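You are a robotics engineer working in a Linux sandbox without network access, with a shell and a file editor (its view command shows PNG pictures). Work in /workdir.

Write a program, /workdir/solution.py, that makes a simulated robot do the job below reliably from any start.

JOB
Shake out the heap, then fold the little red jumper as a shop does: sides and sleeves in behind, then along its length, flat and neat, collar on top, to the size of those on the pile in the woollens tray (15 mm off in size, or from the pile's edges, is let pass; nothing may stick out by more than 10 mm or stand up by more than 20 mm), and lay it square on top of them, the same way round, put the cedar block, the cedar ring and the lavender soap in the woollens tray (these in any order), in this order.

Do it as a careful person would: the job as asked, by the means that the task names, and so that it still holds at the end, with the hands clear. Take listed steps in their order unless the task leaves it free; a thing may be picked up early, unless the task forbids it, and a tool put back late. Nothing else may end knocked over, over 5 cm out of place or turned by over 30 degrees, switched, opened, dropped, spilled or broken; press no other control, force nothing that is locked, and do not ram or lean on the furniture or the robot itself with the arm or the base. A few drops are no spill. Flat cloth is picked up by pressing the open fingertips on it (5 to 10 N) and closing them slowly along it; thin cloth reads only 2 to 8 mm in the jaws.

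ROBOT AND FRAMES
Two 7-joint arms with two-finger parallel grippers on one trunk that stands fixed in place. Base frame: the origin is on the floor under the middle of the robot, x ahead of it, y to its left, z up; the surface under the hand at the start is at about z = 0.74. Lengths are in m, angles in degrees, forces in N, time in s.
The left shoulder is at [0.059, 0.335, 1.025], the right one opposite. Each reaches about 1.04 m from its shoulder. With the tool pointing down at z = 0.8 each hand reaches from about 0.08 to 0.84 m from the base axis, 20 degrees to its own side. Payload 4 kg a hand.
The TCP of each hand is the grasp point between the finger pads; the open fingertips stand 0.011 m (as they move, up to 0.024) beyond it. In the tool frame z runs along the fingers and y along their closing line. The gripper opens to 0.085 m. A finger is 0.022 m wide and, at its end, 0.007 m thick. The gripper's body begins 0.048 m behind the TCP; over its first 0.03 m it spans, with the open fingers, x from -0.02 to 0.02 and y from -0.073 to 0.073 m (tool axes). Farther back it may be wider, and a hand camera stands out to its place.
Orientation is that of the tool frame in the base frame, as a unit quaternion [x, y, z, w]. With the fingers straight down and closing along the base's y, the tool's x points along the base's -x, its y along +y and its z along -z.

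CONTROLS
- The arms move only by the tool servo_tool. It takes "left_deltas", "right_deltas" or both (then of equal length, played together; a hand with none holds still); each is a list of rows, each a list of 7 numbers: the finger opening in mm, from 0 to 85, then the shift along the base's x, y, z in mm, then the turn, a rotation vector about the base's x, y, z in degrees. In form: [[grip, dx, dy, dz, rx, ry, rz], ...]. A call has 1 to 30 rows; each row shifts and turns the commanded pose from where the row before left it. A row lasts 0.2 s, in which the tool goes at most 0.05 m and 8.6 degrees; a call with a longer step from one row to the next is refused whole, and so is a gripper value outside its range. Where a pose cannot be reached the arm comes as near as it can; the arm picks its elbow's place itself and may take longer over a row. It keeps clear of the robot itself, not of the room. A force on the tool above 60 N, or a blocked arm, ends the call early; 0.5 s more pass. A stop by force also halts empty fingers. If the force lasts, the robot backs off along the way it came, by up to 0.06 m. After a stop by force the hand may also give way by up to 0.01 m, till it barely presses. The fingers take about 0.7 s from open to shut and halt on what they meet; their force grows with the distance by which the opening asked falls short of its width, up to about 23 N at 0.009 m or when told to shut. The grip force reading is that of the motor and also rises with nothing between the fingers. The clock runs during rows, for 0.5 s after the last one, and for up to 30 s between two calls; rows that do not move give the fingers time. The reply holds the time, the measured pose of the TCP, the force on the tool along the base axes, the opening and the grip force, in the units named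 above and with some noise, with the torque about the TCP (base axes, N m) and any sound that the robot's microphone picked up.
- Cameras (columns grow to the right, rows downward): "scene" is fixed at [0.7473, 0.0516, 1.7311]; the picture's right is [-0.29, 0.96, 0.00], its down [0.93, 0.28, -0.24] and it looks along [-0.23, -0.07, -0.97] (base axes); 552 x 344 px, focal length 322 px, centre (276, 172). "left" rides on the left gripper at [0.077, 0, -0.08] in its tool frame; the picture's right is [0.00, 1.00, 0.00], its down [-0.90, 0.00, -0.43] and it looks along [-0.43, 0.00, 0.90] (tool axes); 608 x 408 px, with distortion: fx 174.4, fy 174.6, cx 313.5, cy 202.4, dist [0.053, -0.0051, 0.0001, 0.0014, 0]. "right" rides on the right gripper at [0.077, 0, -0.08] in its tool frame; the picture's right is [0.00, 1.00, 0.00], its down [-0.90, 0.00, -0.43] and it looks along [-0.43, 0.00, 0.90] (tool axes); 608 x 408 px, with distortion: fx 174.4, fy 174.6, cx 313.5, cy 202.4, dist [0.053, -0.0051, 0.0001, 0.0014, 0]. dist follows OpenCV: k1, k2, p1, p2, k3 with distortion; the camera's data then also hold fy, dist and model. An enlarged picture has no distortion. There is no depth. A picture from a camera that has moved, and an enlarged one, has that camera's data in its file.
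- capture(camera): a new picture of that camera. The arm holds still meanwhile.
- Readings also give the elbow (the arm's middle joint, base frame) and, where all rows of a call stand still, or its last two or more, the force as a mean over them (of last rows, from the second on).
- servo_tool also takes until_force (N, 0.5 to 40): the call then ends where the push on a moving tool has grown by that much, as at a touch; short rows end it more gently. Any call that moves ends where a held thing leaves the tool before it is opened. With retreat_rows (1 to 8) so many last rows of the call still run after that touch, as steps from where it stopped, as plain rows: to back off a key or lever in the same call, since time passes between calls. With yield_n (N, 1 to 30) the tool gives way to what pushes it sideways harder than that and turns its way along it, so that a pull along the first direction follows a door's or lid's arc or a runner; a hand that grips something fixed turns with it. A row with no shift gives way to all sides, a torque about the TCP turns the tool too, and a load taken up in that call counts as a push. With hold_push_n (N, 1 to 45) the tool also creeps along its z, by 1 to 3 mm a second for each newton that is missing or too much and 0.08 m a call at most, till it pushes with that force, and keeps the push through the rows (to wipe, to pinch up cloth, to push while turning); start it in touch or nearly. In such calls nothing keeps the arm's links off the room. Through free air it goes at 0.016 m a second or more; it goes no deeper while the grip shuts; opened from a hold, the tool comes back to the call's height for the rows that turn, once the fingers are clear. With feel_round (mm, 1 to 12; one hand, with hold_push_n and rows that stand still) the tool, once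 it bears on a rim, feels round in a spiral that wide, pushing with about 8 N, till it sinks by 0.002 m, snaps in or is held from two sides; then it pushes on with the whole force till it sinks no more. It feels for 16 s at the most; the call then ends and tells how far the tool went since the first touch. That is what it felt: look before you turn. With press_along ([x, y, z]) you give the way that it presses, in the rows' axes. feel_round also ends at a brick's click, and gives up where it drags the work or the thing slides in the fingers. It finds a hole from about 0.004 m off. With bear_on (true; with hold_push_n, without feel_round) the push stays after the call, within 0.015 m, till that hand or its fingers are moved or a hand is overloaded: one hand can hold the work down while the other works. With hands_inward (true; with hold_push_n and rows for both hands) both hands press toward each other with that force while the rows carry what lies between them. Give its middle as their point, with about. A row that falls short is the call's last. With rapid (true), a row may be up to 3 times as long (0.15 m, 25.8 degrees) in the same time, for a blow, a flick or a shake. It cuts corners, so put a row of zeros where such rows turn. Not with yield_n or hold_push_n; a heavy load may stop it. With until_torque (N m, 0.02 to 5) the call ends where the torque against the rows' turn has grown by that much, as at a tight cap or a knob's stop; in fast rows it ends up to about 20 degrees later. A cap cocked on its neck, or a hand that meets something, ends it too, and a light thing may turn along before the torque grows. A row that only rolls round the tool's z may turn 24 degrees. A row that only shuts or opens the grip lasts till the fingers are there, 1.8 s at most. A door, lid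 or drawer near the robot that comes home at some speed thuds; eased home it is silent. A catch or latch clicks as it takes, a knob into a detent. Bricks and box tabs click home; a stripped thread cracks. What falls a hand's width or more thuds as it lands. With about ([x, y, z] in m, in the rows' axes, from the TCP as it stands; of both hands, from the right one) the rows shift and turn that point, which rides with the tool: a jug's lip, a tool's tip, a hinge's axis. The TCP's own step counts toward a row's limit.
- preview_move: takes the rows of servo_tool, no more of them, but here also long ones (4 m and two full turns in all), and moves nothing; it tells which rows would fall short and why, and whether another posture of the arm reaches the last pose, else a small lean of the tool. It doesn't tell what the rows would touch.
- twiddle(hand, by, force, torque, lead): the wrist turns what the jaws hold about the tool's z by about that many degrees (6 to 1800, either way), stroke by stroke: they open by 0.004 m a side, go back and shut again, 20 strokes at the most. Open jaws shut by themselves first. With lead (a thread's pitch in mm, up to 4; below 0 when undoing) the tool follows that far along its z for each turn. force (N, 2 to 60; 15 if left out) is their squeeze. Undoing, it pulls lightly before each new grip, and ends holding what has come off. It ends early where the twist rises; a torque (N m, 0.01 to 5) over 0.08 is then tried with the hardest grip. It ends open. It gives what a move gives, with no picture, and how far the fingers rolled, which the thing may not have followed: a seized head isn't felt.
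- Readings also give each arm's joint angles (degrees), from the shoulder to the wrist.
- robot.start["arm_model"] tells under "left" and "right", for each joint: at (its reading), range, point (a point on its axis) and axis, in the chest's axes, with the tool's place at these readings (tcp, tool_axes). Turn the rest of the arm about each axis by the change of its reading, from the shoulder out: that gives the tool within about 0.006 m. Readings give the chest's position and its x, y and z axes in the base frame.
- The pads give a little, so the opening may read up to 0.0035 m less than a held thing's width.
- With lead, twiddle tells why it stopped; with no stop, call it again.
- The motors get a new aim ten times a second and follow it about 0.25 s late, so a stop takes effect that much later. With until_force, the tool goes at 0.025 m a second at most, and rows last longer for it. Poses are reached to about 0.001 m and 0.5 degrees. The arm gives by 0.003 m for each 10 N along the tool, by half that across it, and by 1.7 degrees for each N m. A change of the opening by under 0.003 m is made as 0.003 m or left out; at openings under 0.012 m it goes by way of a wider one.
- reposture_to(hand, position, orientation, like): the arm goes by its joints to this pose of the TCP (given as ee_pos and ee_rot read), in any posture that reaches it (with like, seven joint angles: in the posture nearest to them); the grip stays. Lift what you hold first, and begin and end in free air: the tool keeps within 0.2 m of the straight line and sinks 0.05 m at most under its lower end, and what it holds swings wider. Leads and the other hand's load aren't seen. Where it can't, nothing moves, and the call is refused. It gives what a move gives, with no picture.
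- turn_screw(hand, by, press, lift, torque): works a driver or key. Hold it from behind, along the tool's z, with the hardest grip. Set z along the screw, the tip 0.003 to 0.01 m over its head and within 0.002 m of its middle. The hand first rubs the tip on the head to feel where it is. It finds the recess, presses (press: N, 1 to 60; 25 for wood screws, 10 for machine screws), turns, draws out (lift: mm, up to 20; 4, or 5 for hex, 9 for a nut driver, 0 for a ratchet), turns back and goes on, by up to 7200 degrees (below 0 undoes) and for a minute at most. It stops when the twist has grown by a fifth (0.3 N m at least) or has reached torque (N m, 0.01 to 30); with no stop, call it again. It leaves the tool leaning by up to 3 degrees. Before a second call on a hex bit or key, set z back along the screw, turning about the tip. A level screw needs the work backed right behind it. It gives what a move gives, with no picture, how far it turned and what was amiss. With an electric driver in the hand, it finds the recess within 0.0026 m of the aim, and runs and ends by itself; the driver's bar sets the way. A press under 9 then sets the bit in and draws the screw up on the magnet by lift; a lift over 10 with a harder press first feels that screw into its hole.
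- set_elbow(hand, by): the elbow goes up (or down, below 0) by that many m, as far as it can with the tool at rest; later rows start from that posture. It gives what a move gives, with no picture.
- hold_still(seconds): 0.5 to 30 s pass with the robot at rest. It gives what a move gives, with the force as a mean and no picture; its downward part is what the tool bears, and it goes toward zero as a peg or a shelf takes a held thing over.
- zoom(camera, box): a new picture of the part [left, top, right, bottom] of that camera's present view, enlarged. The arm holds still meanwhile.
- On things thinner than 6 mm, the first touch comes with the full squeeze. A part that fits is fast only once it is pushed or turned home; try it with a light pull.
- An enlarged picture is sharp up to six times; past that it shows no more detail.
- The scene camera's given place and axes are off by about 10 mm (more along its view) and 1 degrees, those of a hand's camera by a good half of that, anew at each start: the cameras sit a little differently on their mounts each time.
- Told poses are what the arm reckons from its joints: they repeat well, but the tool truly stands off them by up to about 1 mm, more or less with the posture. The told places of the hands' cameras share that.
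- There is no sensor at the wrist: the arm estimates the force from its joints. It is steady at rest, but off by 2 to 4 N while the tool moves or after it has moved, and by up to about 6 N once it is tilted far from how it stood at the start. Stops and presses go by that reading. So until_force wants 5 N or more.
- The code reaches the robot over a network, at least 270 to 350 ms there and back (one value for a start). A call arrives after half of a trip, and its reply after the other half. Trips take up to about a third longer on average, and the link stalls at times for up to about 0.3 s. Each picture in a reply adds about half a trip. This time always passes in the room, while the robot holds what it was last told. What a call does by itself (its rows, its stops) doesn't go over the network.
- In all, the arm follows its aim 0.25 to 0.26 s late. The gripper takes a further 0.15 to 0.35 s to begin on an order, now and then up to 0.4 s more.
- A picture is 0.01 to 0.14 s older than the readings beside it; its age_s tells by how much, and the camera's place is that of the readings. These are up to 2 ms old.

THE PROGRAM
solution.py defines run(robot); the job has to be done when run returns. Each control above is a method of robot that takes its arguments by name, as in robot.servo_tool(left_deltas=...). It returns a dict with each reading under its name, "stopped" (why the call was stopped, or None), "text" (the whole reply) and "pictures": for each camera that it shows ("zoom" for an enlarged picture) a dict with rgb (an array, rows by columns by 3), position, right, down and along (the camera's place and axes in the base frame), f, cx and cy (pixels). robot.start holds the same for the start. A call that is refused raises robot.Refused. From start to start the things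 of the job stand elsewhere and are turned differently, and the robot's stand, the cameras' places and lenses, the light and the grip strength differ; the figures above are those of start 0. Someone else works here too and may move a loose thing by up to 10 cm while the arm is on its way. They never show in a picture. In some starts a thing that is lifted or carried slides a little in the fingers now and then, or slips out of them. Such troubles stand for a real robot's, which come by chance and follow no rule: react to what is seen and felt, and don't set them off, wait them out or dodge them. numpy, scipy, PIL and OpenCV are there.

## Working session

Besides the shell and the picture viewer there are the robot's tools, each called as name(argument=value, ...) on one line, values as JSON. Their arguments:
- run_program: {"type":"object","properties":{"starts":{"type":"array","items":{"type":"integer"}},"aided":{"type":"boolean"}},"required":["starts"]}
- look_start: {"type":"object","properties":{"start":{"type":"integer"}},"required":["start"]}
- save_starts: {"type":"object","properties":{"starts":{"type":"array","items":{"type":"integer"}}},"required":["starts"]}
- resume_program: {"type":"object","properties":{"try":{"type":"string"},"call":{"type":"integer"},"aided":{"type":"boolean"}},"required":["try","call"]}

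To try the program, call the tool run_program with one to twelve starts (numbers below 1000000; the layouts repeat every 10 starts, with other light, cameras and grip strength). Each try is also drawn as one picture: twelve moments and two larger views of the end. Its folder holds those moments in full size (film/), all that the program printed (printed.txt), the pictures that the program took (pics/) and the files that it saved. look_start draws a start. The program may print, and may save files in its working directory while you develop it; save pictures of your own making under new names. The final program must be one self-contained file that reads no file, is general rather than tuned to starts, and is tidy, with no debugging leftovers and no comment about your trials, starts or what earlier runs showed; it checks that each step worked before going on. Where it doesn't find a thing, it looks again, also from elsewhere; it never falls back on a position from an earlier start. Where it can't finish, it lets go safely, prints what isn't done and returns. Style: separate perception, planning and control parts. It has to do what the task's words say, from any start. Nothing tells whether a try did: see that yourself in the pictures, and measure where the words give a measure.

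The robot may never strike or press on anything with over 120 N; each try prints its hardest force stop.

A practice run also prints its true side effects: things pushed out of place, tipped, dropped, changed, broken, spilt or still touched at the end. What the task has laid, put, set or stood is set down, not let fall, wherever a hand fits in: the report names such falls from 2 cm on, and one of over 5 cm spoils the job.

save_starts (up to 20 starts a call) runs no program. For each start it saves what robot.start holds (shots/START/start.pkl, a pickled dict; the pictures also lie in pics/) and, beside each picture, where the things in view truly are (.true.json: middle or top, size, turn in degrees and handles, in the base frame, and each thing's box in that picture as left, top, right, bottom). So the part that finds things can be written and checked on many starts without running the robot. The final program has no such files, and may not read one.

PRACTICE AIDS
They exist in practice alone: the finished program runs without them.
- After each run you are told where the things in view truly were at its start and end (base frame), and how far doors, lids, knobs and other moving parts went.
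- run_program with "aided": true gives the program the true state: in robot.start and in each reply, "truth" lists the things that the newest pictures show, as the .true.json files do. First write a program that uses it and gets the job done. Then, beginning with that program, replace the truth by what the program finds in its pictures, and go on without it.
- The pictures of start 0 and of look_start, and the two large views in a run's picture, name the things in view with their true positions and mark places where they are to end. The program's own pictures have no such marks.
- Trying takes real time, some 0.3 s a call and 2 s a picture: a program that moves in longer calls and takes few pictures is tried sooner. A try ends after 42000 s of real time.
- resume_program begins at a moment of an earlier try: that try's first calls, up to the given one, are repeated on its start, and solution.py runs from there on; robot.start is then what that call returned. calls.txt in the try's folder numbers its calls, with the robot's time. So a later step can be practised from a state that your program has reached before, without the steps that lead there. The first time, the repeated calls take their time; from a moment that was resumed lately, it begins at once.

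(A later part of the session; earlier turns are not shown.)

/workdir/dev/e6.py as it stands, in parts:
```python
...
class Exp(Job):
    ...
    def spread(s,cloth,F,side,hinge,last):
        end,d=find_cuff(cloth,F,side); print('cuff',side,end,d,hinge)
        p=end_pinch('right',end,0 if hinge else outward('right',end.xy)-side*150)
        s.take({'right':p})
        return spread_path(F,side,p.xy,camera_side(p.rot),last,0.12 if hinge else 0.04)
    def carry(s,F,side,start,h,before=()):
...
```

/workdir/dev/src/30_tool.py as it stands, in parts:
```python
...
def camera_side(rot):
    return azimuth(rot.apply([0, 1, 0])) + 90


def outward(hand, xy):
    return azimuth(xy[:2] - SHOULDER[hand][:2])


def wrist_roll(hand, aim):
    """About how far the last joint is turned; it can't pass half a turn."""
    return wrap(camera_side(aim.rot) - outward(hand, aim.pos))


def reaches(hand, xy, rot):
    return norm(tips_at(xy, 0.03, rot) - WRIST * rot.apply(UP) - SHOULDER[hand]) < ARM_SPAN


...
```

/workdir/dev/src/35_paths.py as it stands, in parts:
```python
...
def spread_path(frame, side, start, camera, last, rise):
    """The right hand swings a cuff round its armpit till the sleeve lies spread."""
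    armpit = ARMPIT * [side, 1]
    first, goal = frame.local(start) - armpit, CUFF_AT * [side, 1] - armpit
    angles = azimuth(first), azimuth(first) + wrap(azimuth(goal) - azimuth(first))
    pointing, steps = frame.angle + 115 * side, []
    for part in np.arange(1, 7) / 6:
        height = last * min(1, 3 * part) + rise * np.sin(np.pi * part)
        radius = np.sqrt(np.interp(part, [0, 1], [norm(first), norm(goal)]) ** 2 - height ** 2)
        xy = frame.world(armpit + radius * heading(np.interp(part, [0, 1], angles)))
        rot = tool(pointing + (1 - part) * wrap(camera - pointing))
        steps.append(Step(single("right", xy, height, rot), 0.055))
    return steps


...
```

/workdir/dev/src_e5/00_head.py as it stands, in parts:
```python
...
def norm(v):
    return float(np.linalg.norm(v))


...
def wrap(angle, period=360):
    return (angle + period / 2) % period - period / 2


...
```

```bash
cd /workdir/dev; for k in 3 4 7; do python3 mock.py $k q; grep -c -e SETBACK -e Traceback /tmp/log.txt; done
```

```text
awake 125.90000000000002 t 354.5999999999999
0
unreach right [ 0.309 -0.639  0.879] 0.047 [ -88.   90. -121.  109.   79.  117.  175.]
unreach right [ 0.323 -0.663  0.879] 0.126 [ -86.   91. -122.  103.   83.  117.  175.]
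unreach right [ 0.342 -0.683  0.879] 0.2 [ -84.   92. -122.   97.   86.  117.  175.]
unreach right [ 0.361 -0.703  0.879] 0.273 [ -82.   91. -121.   92.   89.  117.  175.]
unreach right [ 0.384 -0.719  0.879] 0.339 [ -80.   90. -119.   87.   91.  117.  175.]
unreach right [ 0.408 -0.735  0.879] 0.405 [ -79.   89. -117.   82.   93.  116.  175.]
unreach right [ 0.436 -0.744  0.879] 0.47 [ -76.   87. -114.   77.   93.  113.  175.]
unreach right [ 0.463 -0.754  0.879] 0.536 [ -73.   85. -111.   70.   93.  111.  175.]
unreach right [ 0.494 -0.755  0.879] 0.596 [ -69.   84. -109.   65.   93.  109.  175.]
unreach right [ 0.524 -0.756  0.879] 0.658 [ -66.   83. -107.   58.   93.  107.  175.]
unreach right [ 0.524 -0.756  0.879] 0.658 [ -66.   83. -107.   58.   93.  107.  175.]
unreach right [ 0.524 -0.756  0.879] 0.658 [ -66.   83. -107.   58.   93.  107.  175.]
unreach right [ 0.524 -0.756  0.879] 0.658 [ -66.   83. -107.   58.   93.  107.  175.]
unreach right [ 0.524 -0.756  0.879] 0.658 [ -66.   83. -107.   58.   93.  107.  175.]
unreach right [ 0.524 -0.756  0.901] 0.662 [ -65.   81. -109.   57.   93.  109.  175.]
unreach right [ 0.524 -0.756  0.924] 0.667 [ -64.   80. -110.   54.   93.  111.  175.]
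unreach right [ 0.524 -0.756  0.966] 0.679 [ -62.   76. -112.   50.   93.  115.  175.]
unreach right [ 0.524 -0.756  1.009] 0.701 [ -59.   72. -113.   41.   93.  117.  175.]
unreach right [ 0.524 -0.747  1.027] 0.005 [ -59.   70. -112.   40.   92.  117.  175.]
unreach right [ 0.524 -0.747  1.05 ] 0.011 [ -59.   67. -111.   37.   91.  117.  175.]
unreach right [ 0.524 -0.747  1.092] 0.012 [ -59.   64. -113.   37.   92.  117.  175.]
unreach right [ 0.524 -0.747  1.135] 0.016 [ -59.   60. -115.   36.   94.  117.  175.]
awake 67.39999999999999 t 255.30000000000007
1
EXC ValueError: Found zero norm quaternions in `quat`.
awake 69.24999999999999 t 194.40000000000003
1
/workdir/solution.py:733: RuntimeWarning: invalid value encountered in sqrt
  radius = np.sqrt(np.interp(part, [0, 1], [norm(first), norm(goal)]) ** 2 - height ** 2)
```

```bash
cd /workdir/dev; python3 - <<'E'
s=open('src/30_tool.py').read()
a=s.index('def wrist_roll'); b=s.index('def reaches')
s=s[:a]+'''def yaw(hand, aim):
    """The camera's azimuth, counted so that the last joint doesn't pass half a turn."""
    out = outward(hand, aim.pos)
    return out + wrap(camera_side(aim.rot) - out)


'''+s[b:]
open('src/30_tool.py','w').write(s)
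s=open('src/50_control.py').read()
s=s.replace("wrist_roll(","yaw(")
open('src/50_control.py','w').write(s)
s=open('src/35_paths.py').read()
s=s.replace("height = last * min(1, 3 * part) + rise * np.sin(np.pi * part)","height = max(last * min(1, 3 * part), rise * np.sin(np.pi * part))")
s=s.replace("radius = np.sqrt(np.interp(part, [0, 1], [norm(first), norm(goal)]) ** 2 - height ** 2)","radius = np.sqrt(max(np.interp(part, [0, 1], [norm(first), norm(goal)]) ** 2 - height ** 2, 0))")
open('src/35_paths.py','w').write(s)
E
sed -i 's/0.12 if hinge else 0.04/0.15 if hinge else 0.05/' e6.py
./build.sh "e6.py dry.py";  for k in 0 1 2 3 4 5 6 7 8 9 10 11; do python3 mock.py $k q | head -3; grep -c -e SETBACK -e Traceback /tmp/log.txt; done
```

```text
awake 125.50000000000003 t 367.05000000000007
0
awake 133.29999999999998 t 362.0
0
awake 133.89999999999998 t 375.25000000000017
0
awake 125.30000000000001 t 353.99999999999994
0
awake 125.70000000000002 t 367.25000000000006
0
awake 133.09999999999997 t 361.6
0
awake 134.09999999999997 t 375.8500000000002
0
awake 124.70000000000002 t 352.79999999999995
0
awake 124.70000000000002 t 366.4500000000001
0
awake 132.7 t 361.0
0
awake 133.09999999999997 t 374.45000000000016
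0
awake 124.30000000000003 t 352.7999999999999
0
```

run_program(starts=[0,1,2,3,4,5,6,7,8,9], aided=true)

```text
start 0: the program ran to its end; ended at 470 s after 166 calls; force stops 0; side effects: none; picture: runs/009_start0/film.png
truly, at the start (base frame, m): little red jumper middle [0.471, -0.312, 0.764], its own corners (two of the hem, then the upper outer ends) [[0.484, -0.216, 0.745], [0.559, -0.398, 0.743], [0.496, -0.355, 0.748], [0.416, -0.318, 0.743]], the middle of its top edge [0.537, -0.288, 0.741], 20% lying open; cedar block middle [0.666, 0.179, 0.75], turned -82.0 degrees; woollens tray top [0.415, 0.075, 0.745], turned -88.0 degrees; cedar ring middle [0.631, -0.098, 0.748], turned 74.0 degrees; lavender soap middle [0.717, -0.227, 0.75], turned -65.0 degrees; folded jumper middle [0.435, 0.045, 0.783], turned -87.0 degrees; folded jumper middle [0.439, 0.053, 0.758], turned -90.0 degrees; woollens tray middle [0.415, 0.075, 0.751], turned -88.0 degrees
truly, at the end (base frame, m): little red jumper middle [0.471, -0.312, 0.764], its own corners (two of the hem, then the upper outer ends) [[0.484, -0.216, 0.745], [0.559, -0.398, 0.743], [0.496, -0.355, 0.748], [0.416, -0.318, 0.743]], the middle of its top edge [0.537, -0.288, 0.741], 20% lying open; cedar block middle [0.339, 0.167, 0.755], turned -179.0 degrees; woollens tray top [0.415, 0.075, 0.745], turned -88.0 degrees; cedar ring middle [0.416, 0.168, 0.753], turned 20.0 degrees; lavender soap middle [0.492, 0.172, 0.755], turned -178.0 degrees; folded jumper middle [0.435, 0.045, 0.783], turned -87.0 degrees; folded jumper middle [0.439, 0.053, 0.758], turned -90.0 degrees; woollens tray middle [0.415, 0.075, 0.751], turned -88.0 degrees

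start 1: the program ran to its end; ended at 473 s after 155 calls; force stops 0; side effects: none; picture: runs/009_start1/film.png
truly, at the start (base frame, m): little red jumper middle [0.471, -0.312, 0.764], its own corners (two of the hem, then the upper outer ends) [[0.484, -0.216, 0.745], [0.559, -0.398, 0.743], [0.496, -0.355, 0.748], [0.416, -0.318, 0.743]], the middle of its top edge [0.537, -0.288, 0.741], 20% lying open; cedar block middle [0.66, 0.085, 0.75], turned -47.0 degrees; woollens tray top [0.418, 0.028, 0.745], turned -93.0 degrees; cedar ring middle [0.698, -0.065, 0.748], turned 66.0 degrees; lavender soap middle [0.693, 0.004, 0.75], turned -81.0 degrees; folded jumper middle [0.435, -0.004, 0.783], turned -92.0 degrees; folded jumper middle [0.444, 0.004, 0.758], turned -95.0 degrees; woollens tray middle [0.418, 0.028, 0.751], turned -93.0 degrees
truly, at the end (base frame, m): little red jumper middle [0.471, -0.312, 0.764], its own corners (two of the hem, then the upper outer ends) [[0.484, -0.216, 0.745], [0.559, -0.398, 0.743], [0.496, -0.355, 0.748], [0.416, -0.318, 0.743]], the middle of its top edge [0.537, -0.288, 0.741], 20% lying open; cedar block middle [0.348, 0.127, 0.755], turned 177.0 degrees; woollens tray top [0.418, 0.028, 0.745], turned -93.0 degrees; cedar ring middle [0.423, 0.121, 0.753], turned 5.0 degrees; lavender soap middle [0.501, 0.117, 0.755], turned 177.0 degrees; folded jumper middle [0.435, -0.004, 0.783], turned -92.0 degrees; folded jumper middle [0.444, 0.004, 0.758], turned -95.0 degrees; woollens tray middle [0.418, 0.028, 0.751], turned -93.0 degrees
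truly, parts that move: light switch rocker turns from -7 (shut) to 7 (open) degrees: 7 at the start, 7 to 7 on the way, 7 at the end

start 2: the program ran to its end; ended at 322 s after 109 calls; force stops 0; side effects: none; picture: runs/009_start2/film.png
truly, at the start (base frame, m): little red jumper middle [0.464, -0.33, 0.763], its own corners (two of the hem, then the upper outer ends) [[0.377, -0.369, 0.742], [0.375, -0.301, 0.743], [0.463, -0.256, 0.753], [0.527, -0.364, 0.745]], the middle of its top edge [0.486, -0.276, 0.742], 20% lying open; cedar block middle [0.716, 0.087, 0.75], turned -68.0 degrees; woollens tray top [0.417, 0.051, 0.745], turned -93.0 degrees; cedar ring middle [0.626, -0.067, 0.748], turned 59.0 degrees; lavender soap middle [0.699, -0.081, 0.75], turned -91.0 degrees; folded jumper middle [0.434, 0.019, 0.783], turned -92.0 degrees; folded jumper middle [0.443, 0.027, 0.758], turned -95.0 degrees; woollens tray middle [0.417, 0.051, 0.751], turned -93.0 degrees
truly, at the end (base frame, m): little red jumper middle [0.464, -0.33, 0.763], its own corners (two of the hem, then the upper outer ends) [[0.377, -0.369, 0.742], [0.375, -0.301, 0.743], [0.463, -0.256, 0.753], [0.527, -0.364, 0.745]], the middle of its top edge [0.486, -0.276, 0.742], 20% lying open; cedar block middle [0.348, 0.151, 0.755], turned 176.0 degrees; woollens tray top [0.417, 0.051, 0.745], turned -93.0 degrees; cedar ring middle [0.423, 0.145, 0.753], turned 2.0 degrees; lavender soap middle [0.499, 0.141, 0.755], turned 176.0 degrees; folded jumper middle [0.434, 0.019, 0.783], turned -92.0 degrees; folded jumper middle [0.443, 0.027, 0.758], turned -95.0 degrees; woollens tray middle [0.417, 0.051, 0.751], turned -93.0 degrees

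start 3: the program ran to its end; ended at 436 s after 145 calls; force stops 0; side effects: none; picture: runs/009_start3/film.png
truly, at the start (base frame, m): little red jumper middle [0.464, -0.33, 0.763], its own corners (two of the hem, then the upper outer ends) [[0.377, -0.369, 0.742], [0.375, -0.301, 0.743], [0.463, -0.256, 0.753], [0.527, -0.364, 0.745]], the middle of its top edge [0.486, -0.276, 0.742], 20% lying open; cedar block middle [0.713, 0.145, 0.75], turned -75.0 degrees; woollens tray top [0.429, 0.034, 0.745], turned -88.0 degrees; cedar ring middle [0.747, -0.148, 0.748], turned 127.0 degrees; lavender soap middle [0.632, -0.105, 0.75], turned -85.0 degrees; folded jumper middle [0.449, 0.005, 0.783], turned -87.0 degrees; folded jumper middle [0.453, 0.013, 0.758], turned -90.0 degrees; woollens tray middle [0.429, 0.034, 0.751], turned -88.0 degrees
truly, at the end (base frame, m): little red jumper middle [0.464, -0.33, 0.763], its own corners (two of the hem, then the upper outer ends) [[0.377, -0.369, 0.742], [0.375, -0.301, 0.743], [0.463, -0.256, 0.753], [0.527, -0.364, 0.745]], the middle of its top edge [0.486, -0.276, 0.742], 20% lying open; cedar block middle [0.352, 0.13, 0.755], turned -178.0 degrees; woollens tray top [0.429, 0.034, 0.745], turned -88.0 degrees; cedar ring middle [0.428, 0.13, 0.753], turned 74.0 degrees; lavender soap middle [0.503, 0.13, 0.755], turned -179.0 degrees; folded jumper middle [0.449, 0.005, 0.783], turned -87.0 degrees; folded jumper middle [0.453, 0.013, 0.758], turned -90.0 degrees; woollens tray middle [0.429, 0.034, 0.751], turned -88.0 degrees

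start 4: the program ran to its end; ended at 344 s after 125 calls; force stops 0; side effects: none; picture: runs/009_start4/film.png
truly, at the start (base frame, m): little red jumper middle [0.464, -0.33, 0.763], its own corners (two of the hem, then the upper outer ends) [[0.377, -0.369, 0.742], [0.375, -0.301, 0.743], [0.463, -0.256, 0.753], [0.527, -0.364, 0.745]], the middle of its top edge [0.486, -0.276, 0.742], 20% lying open; cedar block middle [0.733, 0.167, 0.75], turned -85.0 degrees; woollens tray top [0.412, 0.092, 0.745], turned -91.0 degrees; cedar ring middle [0.624, 0.024, 0.748], turned 102.0 degrees; lavender soap middle [0.7, -0.191, 0.75], turned -79.0 degrees; folded jumper middle [0.43, 0.061, 0.783], turned -89.0 degrees; folded jumper middle [0.437, 0.069, 0.758], turned -92.0 degrees; woollens tray middle [0.412, 0.092, 0.751], turned -91.0 degrees
truly, at the end (base frame, m): little red jumper middle [0.464, -0.33, 0.763], its own corners (two of the hem, then the upper outer ends) [[0.377, -0.369, 0.742], [0.375, -0.301, 0.743], [0.463, -0.256, 0.753], [0.527, -0.364, 0.745]], the middle of its top edge [0.486, -0.276, 0.742], 20% lying open; cedar block middle [0.338, 0.185, 0.755], turned 179.0 degrees; woollens tray top [0.412, 0.092, 0.745], turned -91.0 degrees; cedar ring middle [0.416, 0.187, 0.753], turned 40.0 degrees; lavender soap middle [0.49, 0.184, 0.755], turned 179.0 degrees; folded jumper middle [0.43, 0.061, 0.783], turned -89.0 degrees; folded jumper middle [0.437, 0.069, 0.758], turned -92.0 degrees; woollens tray middle [0.412, 0.092, 0.751], turned -91.0 degrees

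start 5: the program ran to its end; ended at 453 s after 145 calls; force stops 0; side effects: none; picture: runs/009_start5/film.png
truly, at the start (base frame, m): little red jumper middle [0.459, -0.318, 0.764], its own corners (two of the hem, then the upper outer ends) [[0.446, -0.414, 0.745], [0.371, -0.232, 0.743], [0.435, -0.275, 0.748], [0.514, -0.312, 0.743]], the middle of its top edge [0.393, -0.342, 0.741], 20% lying open; cedar block middle [0.636, 0.142, 0.75], turned -99.0 degrees; woollens tray top [0.413, 0.005, 0.745], turned -93.0 degrees; cedar ring middle [0.697, 0.074, 0.748], turned 53.0 degrees; lavender soap middle [0.679, -0.115, 0.75], turned -91.0 degrees; folded jumper middle [0.431, -0.026, 0.783], turned -91.0 degrees; folded jumper middle [0.438, -0.018, 0.758], turned -94.0 degrees; woollens tray middle [0.413, 0.005, 0.751], turned -93.0 degrees
truly, at the end (base frame, m): little red jumper middle [0.459, -0.318, 0.764], its own corners (two of the hem, then the upper outer ends) [[0.446, -0.414, 0.745], [0.371, -0.232, 0.743], [0.435, -0.275, 0.748], [0.514, -0.312, 0.743]], the middle of its top edge [0.393, -0.342, 0.741], 20% lying open; cedar block middle [0.343, 0.106, 0.755], turned 178.0 degrees; woollens tray top [0.413, 0.005, 0.745], turned -93.0 degrees; cedar ring middle [0.42, 0.104, 0.753], turned -21.0 degrees; lavender soap middle [0.496, 0.099, 0.755], turned 178.0 degrees; folded jumper middle [0.431, -0.026, 0.783], turned -91.0 degrees; folded jumper middle [0.438, -0.018, 0.758], turned -94.0 degrees; woollens tray middle [0.413, 0.005, 0.751], turned -93.0 degrees

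start 6: the program ran to its end; ended at 367 s after 131 calls; force stops 0; side effects: none; picture: runs/009_start6/film.png
truly, at the start (base frame, m): little red jumper middle [0.459, -0.318, 0.764], its own corners (two of the hem, then the upper outer ends) [[0.446, -0.414, 0.745], [0.371, -0.232, 0.743], [0.435, -0.275, 0.748], [0.514, -0.312, 0.743]], the middle of its top edge [0.393, -0.342, 0.741], 20% lying open; cedar block middle [0.639, 0.173, 0.75], turned -99.0 degrees; woollens tray top [0.429, 0.065, 0.745], turned -85.0 degrees; cedar ring middle [0.694, 0.071, 0.748], turned 86.0 degrees; lavender soap middle [0.692, -0.176, 0.75], turned -76.0 degrees; folded jumper middle [0.451, 0.037, 0.783], turned -84.0 degrees; folded jumper middle [0.453, 0.049, 0.758], turned -86.0 degrees; woollens tray middle [0.429, 0.065, 0.751], turned -85.0 degrees
truly, at the end (base frame, m): little red jumper middle [0.459, -0.318, 0.764], its own corners (two of the hem, then the upper outer ends) [[0.446, -0.414, 0.745], [0.371, -0.232, 0.743], [0.435, -0.275, 0.748], [0.514, -0.312, 0.743]], the middle of its top edge [0.393, -0.342, 0.741], 20% lying open; cedar block middle [0.348, 0.153, 0.755], turned -175.0 degrees; woollens tray top [0.429, 0.065, 0.745], turned -85.0 degrees; cedar ring middle [0.424, 0.159, 0.753], turned 23.0 degrees; lavender soap middle [0.499, 0.165, 0.755], turned -176.0 degrees; folded jumper middle [0.451, 0.037, 0.783], turned -84.0 degrees; folded jumper middle [0.453, 0.049, 0.758], turned -86.0 degrees; woollens tray middle [0.429, 0.065, 0.751], turned -85.0 degrees

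start 7: the program ran to its end; ended at 419 s after 145 calls; force stops 0; side effects: none; picture: runs/009_start7/film.png
truly, at the start (base frame, m): little red jumper middle [0.464, -0.33, 0.763], its own corners (two of the hem, then the upper outer ends) [[0.377, -0.369, 0.742], [0.375, -0.301, 0.743], [0.463, -0.256, 0.753], [0.527, -0.364, 0.745]], the middle of its top edge [0.486, -0.276, 0.742], 20% lying open; cedar block middle [0.706, -0.055, 0.75], turned -114.0 degrees; woollens tray top [0.442, 0.087, 0.745], turned -93.0 degrees; cedar ring middle [0.68, 0.065, 0.748], turned 74.0 degrees; lavender soap middle [0.741, -0.14, 0.75], turned -107.0 degrees; folded jumper middle [0.459, 0.056, 0.783], turned -92.0 degrees; folded jumper middle [0.468, 0.063, 0.758], turned -95.0 degrees; woollens tray middle [0.442, 0.087, 0.751], turned -93.0 degrees
truly, at the end (base frame, m): little red jumper middle [0.464, -0.33, 0.763], its own corners (two of the hem, then the upper outer ends) [[0.377, -0.369, 0.742], [0.375, -0.301, 0.743], [0.463, -0.256, 0.753], [0.527, -0.364, 0.745]], the middle of its top edge [0.486, -0.276, 0.742], 20% lying open; cedar block middle [0.374, 0.187, 0.755], turned 177.0 degrees; woollens tray top [0.442, 0.087, 0.745], turned -93.0 degrees; cedar ring middle [0.448, 0.181, 0.753], turned 5.0 degrees; lavender soap middle [0.525, 0.176, 0.755], turned 176.0 degrees; folded jumper middle [0.459, 0.056, 0.783], turned -92.0 degrees; folded jumper middle [0.468, 0.063, 0.758], turned -95.0 degrees; woollens tray middle [0.442, 0.087, 0.751], turned -93.0 degrees

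start 8: the program ran to its end; ended at 502 s after 178 calls; force stops 0; side effects: none; picture: runs/009_start8/film.png
truly, at the start (base frame, m): little red jumper middle [0.459, -0.317, 0.764], its own corners (two of the hem, then the upper outer ends) [[0.446, -0.414, 0.745], [0.371, -0.232, 0.743], [0.435, -0.275, 0.748], [0.514, -0.312, 0.743]], the middle of its top edge [0.393, -0.341, 0.741], 20% lying open; cedar block middle [0.69, 0.035, 0.75], turned -121.0 degrees; woollens tray top [0.418, 0.036, 0.745], turned -89.0 degrees; cedar ring middle [0.648, -0.092, 0.748], turned 117.0 degrees; lavender soap middle [0.737, -0.231, 0.75], turned -110.0 degrees; folded jumper middle [0.438, 0.006, 0.783], turned -87.0 degrees; folded jumper middle [0.443, 0.015, 0.758], turned -90.0 degrees; woollens tray middle [0.418, 0.036, 0.751], turned -89.0 degrees
truly, at the end (base frame, m): little red jumper middle [0.459, -0.317, 0.764], its own corners (two of the hem, then the upper outer ends) [[0.446, -0.414, 0.745], [0.371, -0.232, 0.743], [0.435, -0.275, 0.748], [0.514, -0.312, 0.743]], the middle of its top edge [0.393, -0.341, 0.741], 20% lying open; cedar block middle [0.34, 0.131, 0.755], turned -178.0 degrees; woollens tray top [0.418, 0.036, 0.745], turned -89.0 degrees; cedar ring middle [0.417, 0.132, 0.753], turned 64.0 degrees; lavender soap middle [0.493, 0.132, 0.755], turned -178.0 degrees; folded jumper middle [0.438, 0.006, 0.783], turned -87.0 degrees; folded jumper middle [0.443, 0.015, 0.758], turned -90.0 degrees; woollens tray middle [0.418, 0.036, 0.751], turned -89.0 degrees

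start 9: the program ran to its end; ended at 442 s after 145 calls; force stops 0; side effects: none; picture: runs/009_start9/film.png
truly, at the start (base frame, m): little red jumper middle [0.471, -0.312, 0.764], its own corners (two of the hem, then the upper outer ends) [[0.484, -0.216, 0.745], [0.559, -0.398, 0.743], [0.496, -0.355, 0.748], [0.416, -0.318, 0.743]], the middle of its top edge [0.537, -0.288, 0.741], 20% lying open; cedar block middle [0.661, 0.156, 0.75], turned -52.0 degrees; woollens tray top [0.422, 0.082, 0.745], turned -83.0 degrees; cedar ring middle [0.654, -0.016, 0.748], turned 75.0 degrees; lavender soap middle [0.697, -0.087, 0.75], turned -78.0 degrees; folded jumper middle [0.445, 0.054, 0.783], turned -82.0 degrees; folded jumper middle [0.447, 0.069, 0.758], turned -85.0 degrees; woollens tray middle [0.422, 0.082, 0.751], turned -83.0 degrees
truly, at the end (base frame, m): little red jumper middle [0.471, -0.312, 0.764], its own corners (two of the hem, then the upper outer ends) [[0.484, -0.216, 0.745], [0.559, -0.398, 0.743], [0.496, -0.355, 0.748], [0.416, -0.318, 0.743]], the middle of its top edge [0.537, -0.288, 0.741], 20% lying open; cedar block middle [0.338, 0.167, 0.755], turned -173.0 degrees; woollens tray top [0.422, 0.082, 0.745], turned -83.0 degrees; cedar ring middle [0.413, 0.174, 0.753], turned 24.0 degrees; lavender soap middle [0.489, 0.184, 0.755], turned -173.0 degrees; folded jumper middle [0.445, 0.054, 0.783], turned -82.0 degrees; folded jumper middle [0.447, 0.069, 0.758], turned -85.0 degrees; woollens tray middle [0.422, 0.082, 0.751], turned -83.0 degrees
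```

```bash
cd /workdir/runs; for k in 0 1 2 3 4 5 6 7 8 9; do echo "== $k $(tail -1 009_start$k/log.txt)"; grep -B2 -A0 -e 'text:' -e SHORT 009_start$k/log.txt | cut -c1-330 | grep -v '^--' | head -12; grep -A8 SETBACK 009_start$k/log.txt | grep -e File -e Setback | cut -c1-120; done
```

```text
== 0 real 1110
[32] servo n12 11s t=73.5 R[0.619,0.003,0.787] w49.9 F[0.3,0.3,0.7] q[53,56,18,78,20,39,-83]
[33] servo n5 6s t=75.6 R[0.62,0.003,0.768] w49.9 F[-0.1,-0.5,1.9] q[53,58,18,77,21,37,-85]
     text: stopped in row 5 (right hand): the force on the tool changed by as much as was asked; the commanded pose now lies on the row's line, as far along as the tool got
[136] servo n13 9s t=408.2 L[0.491,0.177,0.792] w49.9 F[-1.5,0.2,-0.2] q[-21,47,-31,110,-18,27,103]
[137] servo n5 5s t=410.3 L[0.491,0.177,0.774] w49.9 F[-2.3,-1.4,-0.1] q[-21,49,-31,110,-17,25,103]
     text: stopped in row 5 (left hand): the force on the tool changed by as much as was asked; the commanded pose now lies on the row's line, as far along as the tool got
[148] servo n17 18s t=434.3 L[0.338,0.173,0.794] w45.1 F[-2.9,-0.2,-0.9] q[-30,43,-42,138,-24,6,109]
[149] servo n5 7s t=436.5 L[0.338,0.173,0.771] w45.1 F[-2.2,-0.7,-0.8] q[-29,48,-42,138,-22,1,110]
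     text: stopped in row 5 (left hand): the force on the tool changed by as much as was asked; the commanded pose now lies on the row's line, as far along as the tool got
[160] servo n13 15s t=459.2 L[0.414,0.176,0.793] w35.8 F[-1.3,1.0,-0.2] q[-22,42,-31,125,-31,18,116]
[161] servo n5 8s t=461.5 L[0.415,0.176,0.773] w35.8 F[-2.9,0.1,-0.9] q[-23,46,-32,125,-31,15,118]
     text: stopped in row 5 (left hand): the force on the tool changed by as much as was asked; the commanded pose now lies on the row's line, as far along as the tool got
== 1 real 1100
== 2 real 797
[67] servo n11 10s t=238.4 R[0.279,-0.558,0.892] w0.0 F[-1.8,1.8,-1.5] q[-173,-38,-96,122,-44,62,-80]
[68] servo n20r 4s t=239.9 R[0.283,-0.577,0.888] w0.0 F[-2.8,3.4,-0.1] q[-176,-48,-90,119,-51,71,-66]
     text: right hand out of reach, approached as far as the arm can: row 1 (row 1: joint 1 at its end (1 is at the shoulder); short by 0.009 m and 3.0 degrees)
     SHORT {'right': (array([ 0.518, -0.756,  1.009]), 107.1)}
[91] servo n19 17s t=289.6 L[0.348,0.156,0.793] w44.8 F[-1.5,0.4,1.3] q[-28,45,-45,134,3,9,84]
[92] servo n5 9s t=291.9 L[0.348,0.155,0.771] w44.8 F[-1.1,0.6,0.0] q[-26,49,-42,134,4,5,85]
     text: stopped in row 5 (left hand): the force on the tool changed by as much as was asked; the commanded pose now lies on the row's line, as far along as the tool got
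  File "solution.py", line 1297, in run
  File "solution.py", line 1240, in fold
  File "solution.py", line 892, in go
    raise Setback(f"a move ended early: {ended}")
== 3 real 962
[127] servo n15 12s t=401.2 L[0.427,0.135,0.794] w38.1 F[0.0,-1.3,1.1] q[-23,47,-42,122,0,15,81]
[128] servo n5 7s t=403.4 L[0.428,0.135,0.772] w38.1 F[-0.9,0.5,2.6] q[-22,50,-40,122,1,12,82]
     text: stopped in row 5 (left hand): the force on the tool changed by as much as was asked; the commanded pose now lies on the row's line, as far along as the tool got
[139] servo n18 13s t=425.2 L[0.351,0.134,0.793] w44.7 F[-1.1,0.5,0.6] q[-23,44,-43,135,-17,4,96]
[140] servo n5 6s t=427.4 L[0.352,0.134,0.772] w44.7 F[-0.2,0.0,2.5] q[-22,48,-42,135,-16,0,96]
     text: stopped in row 5 (left hand): the force on the tool changed by as much as was asked; the commanded pose now lies on the row's line, as far along as the tool got
== 4 real 802
[79] servo n8 6s t=253.7 R[0.281,-0.563,0.879] w0.0 F[-0.7,-2.2,0.0] q[-174,-43,-94,122,-49,65,-75]
[80] servo n20r 4s t=255.1 R[0.283,-0.571,0.879] w0.0 F[0.8,-0.8,0.9] q[-175,-51,-88,121,-54,73,-66]
     text: right hand out of reach, approached as far as the arm can: row 1 (row 1: joint 1 at its end (1 is at the shoulder); short by 0.019 m and 6.0 degrees)
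     SHORT {'right': (array([ 0.524, -0.756,  1.009]), 111.4)}
[103] servo n17 16s t=306.1 L[0.338,0.193,0.794] w45.2 F[1.7,-1.1,1.5] q[-46,56,-62,136,62,19,29]
[104] servo n5 9s t=308.3 L[0.338,0.192,0.771] w45.2 F[1.1,-0.9,1.6] q[-42,56,-55,137,69,13,24]
     text: stopped in row 5 (left hand): the force on the tool changed by as much as was asked; the commanded pose now lies on the row's line, as far along as the tool got
  File "solution.py", line 1297, in run
  File "solution.py", line 1240, in fold
  File "solution.py", line 892, in go
    raise Setback(f"a move ended early: {ended}")
== 5 real 1035
[127] servo n14 15s t=417.0 L[0.421,0.108,0.794] w36.1 F[0.6,0.3,-1.0] q[-11,43,-30,120,-32,19,112]
[128] servo n5 7s t=419.1 L[0.421,0.109,0.772] w36.1 F[2.1,1.0,0.2] q[-11,47,-31,120,-32,15,114]
     text: stopped in row 5 (left hand): the force on the tool changed by as much as was asked; the commanded pose now lies on the row's line, as far along as the tool got
[139] servo n15 15s t=441.9 L[0.343,0.11,0.793] w45.1 F[2.0,0.0,0.4] q[-12,41,-34,134,-64,9,142]
[140] servo n5 9s t=444.2 L[0.344,0.11,0.771] w45.1 F[0.7,-0.1,1.0] q[-17,48,-41,134,-65,0,146]
     text: stopped in row 5 (left hand): the force on the tool changed by as much as was asked; the commanded pose now lies on the row's line, as far along as the tool got
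== 6 real 893
[79] servo n11 11s t=262.0 R[0.276,-0.556,0.892] w0.0 F[-1.3,0.3,-2.6] q[-173,-37,-97,122,-43,61,-82]
[80] servo n20r 4s t=263.5 R[0.28,-0.575,0.888] w0.0 F[-0.2,-0.2,-0.5] q[-175,-48,-88,120,-52,72,-65]
     text: right hand out of reach, approached as far as the arm can: row 1 (row 1: joint 1 at its end (1 is at the shoulder); short by 0.009 m and 3.0 degrees)
     SHORT {'right': (array([ 0.516, -0.754,  1.009]), 108.2)}
[125] servo n15 15s t=357.3 L[0.347,0.158,0.794] w45.2 F[-0.8,0.2,-0.1] q[-32,47,-51,138,77,6,2]
[126] servo n5 8s t=359.5 L[0.347,0.158,0.772] w45.2 F[-1.1,-1.0,-0.1] q[-18,43,-30,139,74,-10,8]
     text: stopped in row 5 (left hand): the force on the tool changed by as much as was asked; the commanded pose now lies on the row's line, as far along as the tool got
  File "solution.py", line 1297, in run
  File "solution.py", line 1240, in fold
  File "solution.py", line 892, in go
    raise Setback(f"a move ended early: {ended}")
== 7 real 986
[127] servo n15 11s t=387.3 L[0.374,0.192,0.793] w45.3 F[-1.0,-1.1,-1.0] q[-27,41,-33,129,-29,19,122]
[128] servo n5 6s t=389.5 L[0.374,0.192,0.771] w45.3 F[-0.6,-0.8,0.3] q[-27,46,-33,130,-29,15,123]
     text: stopped in row 5 (left hand): the force on the tool changed by as much as was asked; the commanded pose now lies on the row's line, as far along as the tool got
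[139] servo n14 14s t=408.9 L[0.449,0.188,0.794] w37.5 F[-0.6,-0.5,-0.9] q[-17,42,-21,115,-33,31,123]
[140] servo n5 9s t=411.0 L[0.449,0.188,0.772] w37.5 F[-0.6,-0.9,-0.3] q[-17,46,-22,116,-33,28,125]
     text: stopped in row 5 (left hand): the force on the tool changed by as much as was asked; the commanded pose now lies on the row's line, as far along as the tool got
== 8 real 1114
[134] servo n1 3s t=413.8 L[0.617,0.102,0.765] w50.5 F[0.3,-0.8,-0.4] q[18,47,-5,106,-36,-3,40]
[135] servo n4 4s t=415.4 L[0.617,0.103,0.874] w38.3 F[-0.7,0.1,1.0] q[30,34,13,104,-34,15,33]
     text: stopped in row 4 (left hand): the held thing left the tool; the commanded pose is now the measured one
[136] servo n6 9s t=420.6 L[0.618,0.103,0.779] w38.3 F[-0.4,0.5,0.7] q[19,45,-4,106,-34,-2,38]
     text: stopped in row 6 (left hand): the force on the tool changed by as much as was asked; the commanded pose now lies on the row's line, as far along as the tool got
[158] servo n15 12s t=463.9 L[0.492,0.138,0.791] w49.9 F[0.5,0.4,-2.2] q[-10,45,-22,109,-32,28,112]
[159] servo n5 7s t=466.1 L[0.492,0.139,0.77] w49.9 F[1.2,-0.1,-0.4] q[-11,48,-23,110,-32,25,114]
     text: stopped in row 5 (left hand): the force on the tool changed by as much as was asked; the commanded pose now lies on the row's line, as far along as the tool got
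[172] servo n14 9s t=490.6 L[0.34,0.136,0.794] w45.2 F[0.7,0.6,-1.3] q[-1,35,-12,138,-85,23,163]
[173] servo n5 5s t=492.8 L[0.34,0.136,0.772] w45.2 F[0.7,-0.7,0.0] q[1,39,-9,138,-96,24,175]
     text: stopped in row 5 (left hand): the force on the tool changed by as much as was asked; the commanded pose now lies on the row's line, as far along as the tool got
== 9 real 1070
[127] servo n20 15s t=410.3 L[0.337,0.174,0.792] w45.2 F[0.0,-0.3,0.4] q[-32,44,-45,140,44,0,37]
[128] servo n5 8s t=412.4 L[0.337,0.173,0.771] w45.2 F[0.1,-0.6,2.6] q[-26,46,-37,141,44,-6,39]
     text: stopped in row 5 (left hand): the force on the tool changed by as much as was asked; the commanded pose now lies on the row's line, as far along as the tool got
```

```bash
cd /workdir/runs; sed -n '/^Box/,/SETBACK/p' 009_start2/log.txt | grep -v -e capture -e zoom | sed -e 's/ F\[[^]]*\]//g' | cut -c1-200; sed -n '/^\[126\]/,/^\[146\]/p' 009_start8/log.txt | cut -c1-200
```

```text
Box(frame=Frame(origin=array([0.433, 0.02 ]), angle=np.float64(-3.72749911483759)), size=array([0.171, 0.176])) Box(frame=Frame(origin=array([0.418, 0.051]), angle=np.float64(-3.3816294447114017)), si
[23] repos n0 10s t=56.6 L[0.4,0.3,1.05] w85.3 q[-12,-1,-12,107,-6,65,32]
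[24] servo n5r 5s t=58.7 R[0.618,-0.097,1.105] w85.3 q[11,32,-23,56,14,79,-8]
[26] repos n0 13s t=64.6 R[0.431,-0.4,1.13] w85.3 q[-84,22,-98,91,24,80,-14]
see grab_heap 0
[27] servo n4r 5s t=67.2 R[0.459,-0.32,0.879] w85.3 q[-20,28,-30,109,18,48,-80]
[28] servo n1 2s t=68.3 R[0.459,-0.32,0.879] w85.3 q[-20,28,-30,109,18,48,-80]
[29] servo n1 3s t=70.3 R[0.459,-0.32,0.879] w0.0 q[-20,28,-30,109,18,48,-80]
[30] servo n30r 20s t=79.0 R[0.46,-0.192,0.881] w70.4 q[12,37,-30,96,35,69,-147]
[31] servo n6 5s t=81.1 R[0.46,-0.192,1.012] w70.4 q[10,28,-32,84,29,87,-137]
[32] repos n0 19s t=88.7 R[0.42,-0.5,1.13] w70.4 q[-90,30,-98,87,31,85,-6]
see draw_out 0
strand End(xy=array([ 0.46 , -0.199]), angle=89.85002782088928, width=np.float64(0.049515535461127955)) End(xy=array([ 0.409, -0.704]), angle=-103.09634251554738, width=np.float64(0.05137293061238707)
[33] servo n7r 8s t=92.2 R[0.41,-0.704,0.871] w70.4 q[-72,45,-45,87,35,62,-84]
[34] servo n11 5s t=95.7 R[0.409,-0.704,0.892] w0.0 q[-72,44,-45,85,34,65,-82]
[35] servo n30r 16s t=103.5 R[0.459,-0.192,0.882] w70.0 q[0,45,-53,96,48,79,-159]
[36] servo n5 6s t=106.1 R[0.459,-0.192,1.011] w70.0 q[-2,36,-58,84,41,94,-149]
[37] repos n0 14s t=114.4 R[0.42,-0.5,1.13] w70.0 q[-91,30,-98,87,31,85,-5]
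see draw_out 1
strand End(xy=array([ 0.461, -0.199]), angle=89.14911703785897, width=np.float64(0.049583642627325994)) End(xy=array([ 0.452, -0.881]), angle=-91.64082406265153, width=np.float64(0.04678158906809289))
[38] servo n8r 8s t=118.2 L[0.46,-0.195,0.872] w70.4 q[34,52,-29,66,17,55,31] R[0.452,-0.881,0.87] w70.0 q[-70,78,-92,38,84,100,120]
[39] servo n11 7s t=121.7 L[0.461,-0.193,0.892] w0.0 q[34,50,-30,65,16,57,31] R[0.452,-0.881,0.891] w0.0 q[-69,76,-91,36,83,101,121]
[40] servo n29r 22s t=129.9 L[0.549,-0.15,0.88] w50.4 q[30,56,-29,53,19,66,38] R[0.546,-0.857,0.879] w50.0 q[-65,76,-83,33,70,89,120]
[41] servo n4 4s t=131.6 L[0.548,-0.15,1.011] w50.4 q[33,53,-29,35,17,86,40] R[0.546,-0.857,1.01] w50.0 q[-64,66,-85,30,69,94,120]
[42] servo n4r 8s t=134.7 L[0.4,0.3,1.05] w50.4 q[-17,-1,-17,108,-5,64,32]
[43] repos n0 6s t=137.0 L[0.4,0.3,1.05] w50.4 q[-17,0,-17,107,-6,65,32]
[44] repos n0 19s t=144.4 R[0.421,-0.5,1.129] w50.0 q[-90,30,-98,87,31,84,-5]
see find_the_hem 0
hem (Frame(origin=array([ 0.37 , -0.505]), angle=-5.042451069170923), 0.2559907224881402)
[45] servo n9r 12s t=148.4 L[0.392,-0.386,0.88] w41.3 q[51,66,-36,37,22,61,27] R[0.371,-0.622,0.88] w40.0 q[-88,78,-102,97,67,97,72]
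[46] servo n10 6s t=151.9 L[0.391,-0.385,0.893] w0.0 q[51,65,-36,37,21,62,28] R[0.371,-0.622,0.893] w0.0 q[-88,76,-103,96,65,98,72]
[47] servo n21r 12s t=157.1 L[0.222,-0.278,1.237] w0.0 q[61,32,-34,37,19,88,7] R[0.217,-0.511,1.236] w0.0 q[-134,41,-148,88,32,106,86]
[48] servo n20r 15s t=162.6 L[0.663,-0.276,1.012] w28.1 q[34,59,-34,35,27,51,36] R[0.673,-0.518,1.011] w28.1 q[-37,61,-72,34,48,100,91]
[49] servo n6r 6s t=165.9 L[0.401,0.299,1.051] w28.1 q[-20,0,-20,107,-6,65,32]
[50] repos n0 5s t=168.0 L[0.4,0.3,1.05] w28.1 q[-21,-1,-20,107,-6,65,32]
[51] repos n0 14s t=174.3 R[0.43,-0.4,1.13] w28.1 q[-85,21,-99,91,24,80,-14]
see move_by_hem 0
hem (Frame(origin=array([ 0.681, -0.401]), angle=-180.0), 0.255)
body Frame(origin=array([ 0.682, -0.402]), angle=np.float64(-180.03370339874175)) 0.004714285714285726 [0.03, 0] [0.19644267812905747, 0.19797205794044706]
[52] servo n9r 8s t=177.9 L[0.663,-0.279,0.879] w40.4 q[34,69,-32,35,23,48,12] R[0.669,-0.516,0.878] w40.4 q[-40,78,-93,46,73,99,82]
[53] servo n10 9s t=181.7 L[0.663,-0.279,0.893] w0.0 q[34,68,-32,34,23,49,12] R[0.67,-0.517,0.893] w0.0 q[-40,77,-93,44,73,100,83]
[54] servo n29r 21s t=189.2 L[0.53,-0.234,0.88] w28.1 q[34,67,-51,40,41,73,126] R[0.305,-0.2,0.88] w28.1 q[-110,-10,-137,138,1,26,-39]
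[55] servo n4 4s t=191.0 L[0.53,-0.234,1.01] w28.1 q[34,58,-52,35,39,79,127] R[0.305,-0.2,1.01] w28.1 q[-104,9,-142,121,16,58,-56]
[56] servo n8r 8s t=194.6 L[0.402,0.298,1.05] w28.1 q[0,-1,-1,108,-5,65,31]
[57] repos n0 6s t=197.7 L[0.4,0.3,1.05] w28.1 q[0,-1,-1,108,-5,65,31]
[58] repos n0 7s t=200.9 R[0.43,-0.4,1.13] w28.1 q[-84,22,-98,91,24,81,-14]
see move_by_hem 1
hem (Frame(origin=array([ 0.421, -0.209]), angle=-96.41460180733971), 0.25509704035915426)
[59] servo n10r 12s t=204.9 L[0.304,-0.208,0.88] w40.0 q[65,43,-10,75,19,58,-75] R[0.534,-0.233,0.879] w40.0 q[-24,75,-94,81,66,101,114]
[60] servo n10 7s t=208.3 L[0.304,-0.207,0.893] w0.0 q[65,42,-10,74,19,60,-74] R[0.535,-0.234,0.893] w0.0 q[-24,71,-92,79,63,99,116]
[61] servo n23r 14s t=214.2 L[0.223,-0.276,1.237] w0.0 q[60,32,-36,37,20,88,7] R[0.217,-0.511,1.237] w0.0 q[-137,40,-147,89,30,104,88]
[62] servo n20r 28s t=220.5 L[0.664,-0.275,1.012] w28.1 q[34,59,-32,35,24,51,38] R[0.673,-0.517,1.01] w28.1 q[-36,60,-66,34,43,99,92]
[63] servo n6r 6s t=223.0 L[0.398,0.302,1.05] w28.1 q[-21,-1,-20,108,-7,64,33]
[64] repos n0 4s t=224.3 L[0.4,0.301,1.05] w28.1 q[-20,0,-20,107,-6,65,32]
[65] repos n0 15s t=230.7 R[0.43,-0.4,1.13] w28.1 q[-84,21,-98,91,24,80,-13]
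see move_by_hem 2
hem (Frame(origin=array([ 0.684, -0.398]), angle=-181.35585997610667), 0.25357099597548605)
body Frame(origin=array([ 0.686, -0.398]), angle=np.float64(-181.63391247804248)) 0.004604651162790685 [0, 0] [0.1972289500795399, 0.19806612441114319]
fold variant False False 0.19 0.16 0.225
cuff 1 End(xy=array([ 0.279, -0.559]), angle=179.7084659467949, width=np.float64(0.04640781032826696)) 0.1972289500795399 False
[66] servo n11r 10s t=234.8 R[0.279,-0.558,0.872] w70.8 q[-175,-40,-99,124,-47,59,-78]
[67] servo n11 10s t=238.4 R[0.279,-0.558,0.892] w0.0 q[-173,-38,-96,122,-44,62,-80]
[68] servo n20r 4s t=239.9 R[0.283,-0.577,0.888] w0.0 q[-176,-48,-90,119,-51,71,-66]
     text: right hand out of reach, approached as far as the arm can: row 1 (row 1: joint 1 at its end (1 is at the shoulder); short by 0.009 m and 3.0 degrees)
     SHORT {'right': (array([ 0.518, -0.756,  1.009]), 107.1)}
SETBACK Traceback (most recent call last):
[126] servo n1 2s t=399.4 L[0.386,0.007,0.893] w60.0 F[-0.4,0.2,-0.5] q[58,30,21,98,-12,55,-34]
[127] repos n0 5s t=402.0 R[0.43,-0.4,1.13] w40.0 F[1.7,0.3,-0.4] q[-84,22,-98,91,24,81,-14]
[128] servo n5r 5s t=404.6 L[0.619,0.021,1.106] w85.3 F[-0.7,1.0,-1.5] q[35,36,14,47,-10,83,5]
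[129] capture left T [[0.446,-0.414,0.745],[0.371,-0.232,0.743],[0.435,-0.275,0.748],[0.514,-0.312,0.743]] [0.393, -0.341, 0.741] 0.2 0.828
things [('lavender soap', array([0.621, 0.101]), 63), ('cedar block', array([0.69 , 0.035]), 54)]
[130] servo n3r 5s t=407.5 L[0.579,0.117,0.955] w85.3 F[-1.1,0.5,-0.7] q[33,29,16,88,-11,50,9]
[131] capture left T [[0.446,-0.414,0.745],[0.371,-0.232,0.743],[0.435,-0.275,0.748],[0.514,-0.312,0.743]] [0.393, -0.341, 0.741] 0.2 0.828
[132] servo n4r 4s t=410.2 L[0.617,0.103,0.795] w70.5 F[-0.6,-0.5,-0.7] q[21,43,0,106,-37,2,39]
[133] servo n4 4s t=412.4 L[0.617,0.102,0.765] w70.5 F[0.5,-1.0,-0.6] q[18,47,-5,106,-36,-3,40]
[134] servo n1 3s t=413.8 L[0.617,0.102,0.765] w50.5 F[0.3,-0.8,-0.4] q[18,47,-5,106,-36,-3,40]
[135] servo n4 4s t=415.4 L[0.617,0.103,0.874] w38.3 F[-0.7,0.1,1.0] q[30,34,13,104,-34,15,33]
     text: stopped in row 4 (left hand): the held thing left the tool; the commanded pose is now the measured one
[136] servo n6 9s t=420.6 L[0.618,0.103,0.779] w38.3 F[-0.4,0.5,0.7] q[19,45,-4,106,-34,-2,38]
     text: stopped in row 6 (left hand): the force on the tool changed by as much as was asked; the commanded pose now lies on the row's line, as far along as the tool got
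[137] servo n4 4s t=423.0 L[0.616,0.104,0.876] w70.5 F[-0.8,-0.3,-0.3] q[29,34,12,104,-32,15,32]
[138] servo n5r 4s t=425.3 L[0.565,-0.118,1.105] w85.3 F[-0.2,0.5,-0.8] q[45,42,12,36,-9,86,4]
[139] capture left T [[0.446,-0.414,0.745],[0.371,-0.232,0.743],[0.435,-0.275,0.748],[0.514,-0.312,0.743]] [0.393, -0.341, 0.741] 0.2 0.828
things [('lavender soap', array([0.637, 0.086]), 84), ('cedar ring', array([ 0.648, -0.093]), 0), ('cedar block', array([0.689, 0.035]), 60)]
[140] servo n3r 3s t=427.2 L[0.609,-0.066,0.958] w85.3 F[-1.4,-0.3,0.7] q[41,44,11,60,-10,62,6]
[141] capture left T [[0.446,-0.414,0.745],[0.371,-0.232,0.743],[0.435,-0.275,0.748],[0.514,-0.312,0.743]] [0.393, -0.341, 0.741] 0.2 0.828
[142] servo n4r 6s t=430.4 L[0.641,-0.088,0.794] w57.7 F[-1.1,-0.7,-1.1] q[44,53,16,82,-38,19,32]
[143] servo n3 6s t=433.1 L[0.642,-0.088,0.769] w57.7 F[-0.9,-0.2,-0.9] q[43,56,14,82,-39,16,33]
[144] servo n1 5s t=434.7 L[0.642,-0.088,0.769] w37.1 F[-0.8,-0.1,-0.4] q[43,56,14,82,-39,16,33]
[145] servo n4 6s t=436.4 L[0.642,-0.088,0.879] w37.1 F[-1.1,-1.4,-1.3] q[48,46,22,79,-33,30,25]
[146] servo n13 14s t=439.9 L[0.416,0.138,0.795] w37.1 F[1.1,1.9,-0.5] q[-16,42,-30,123,-35,18,116]
```

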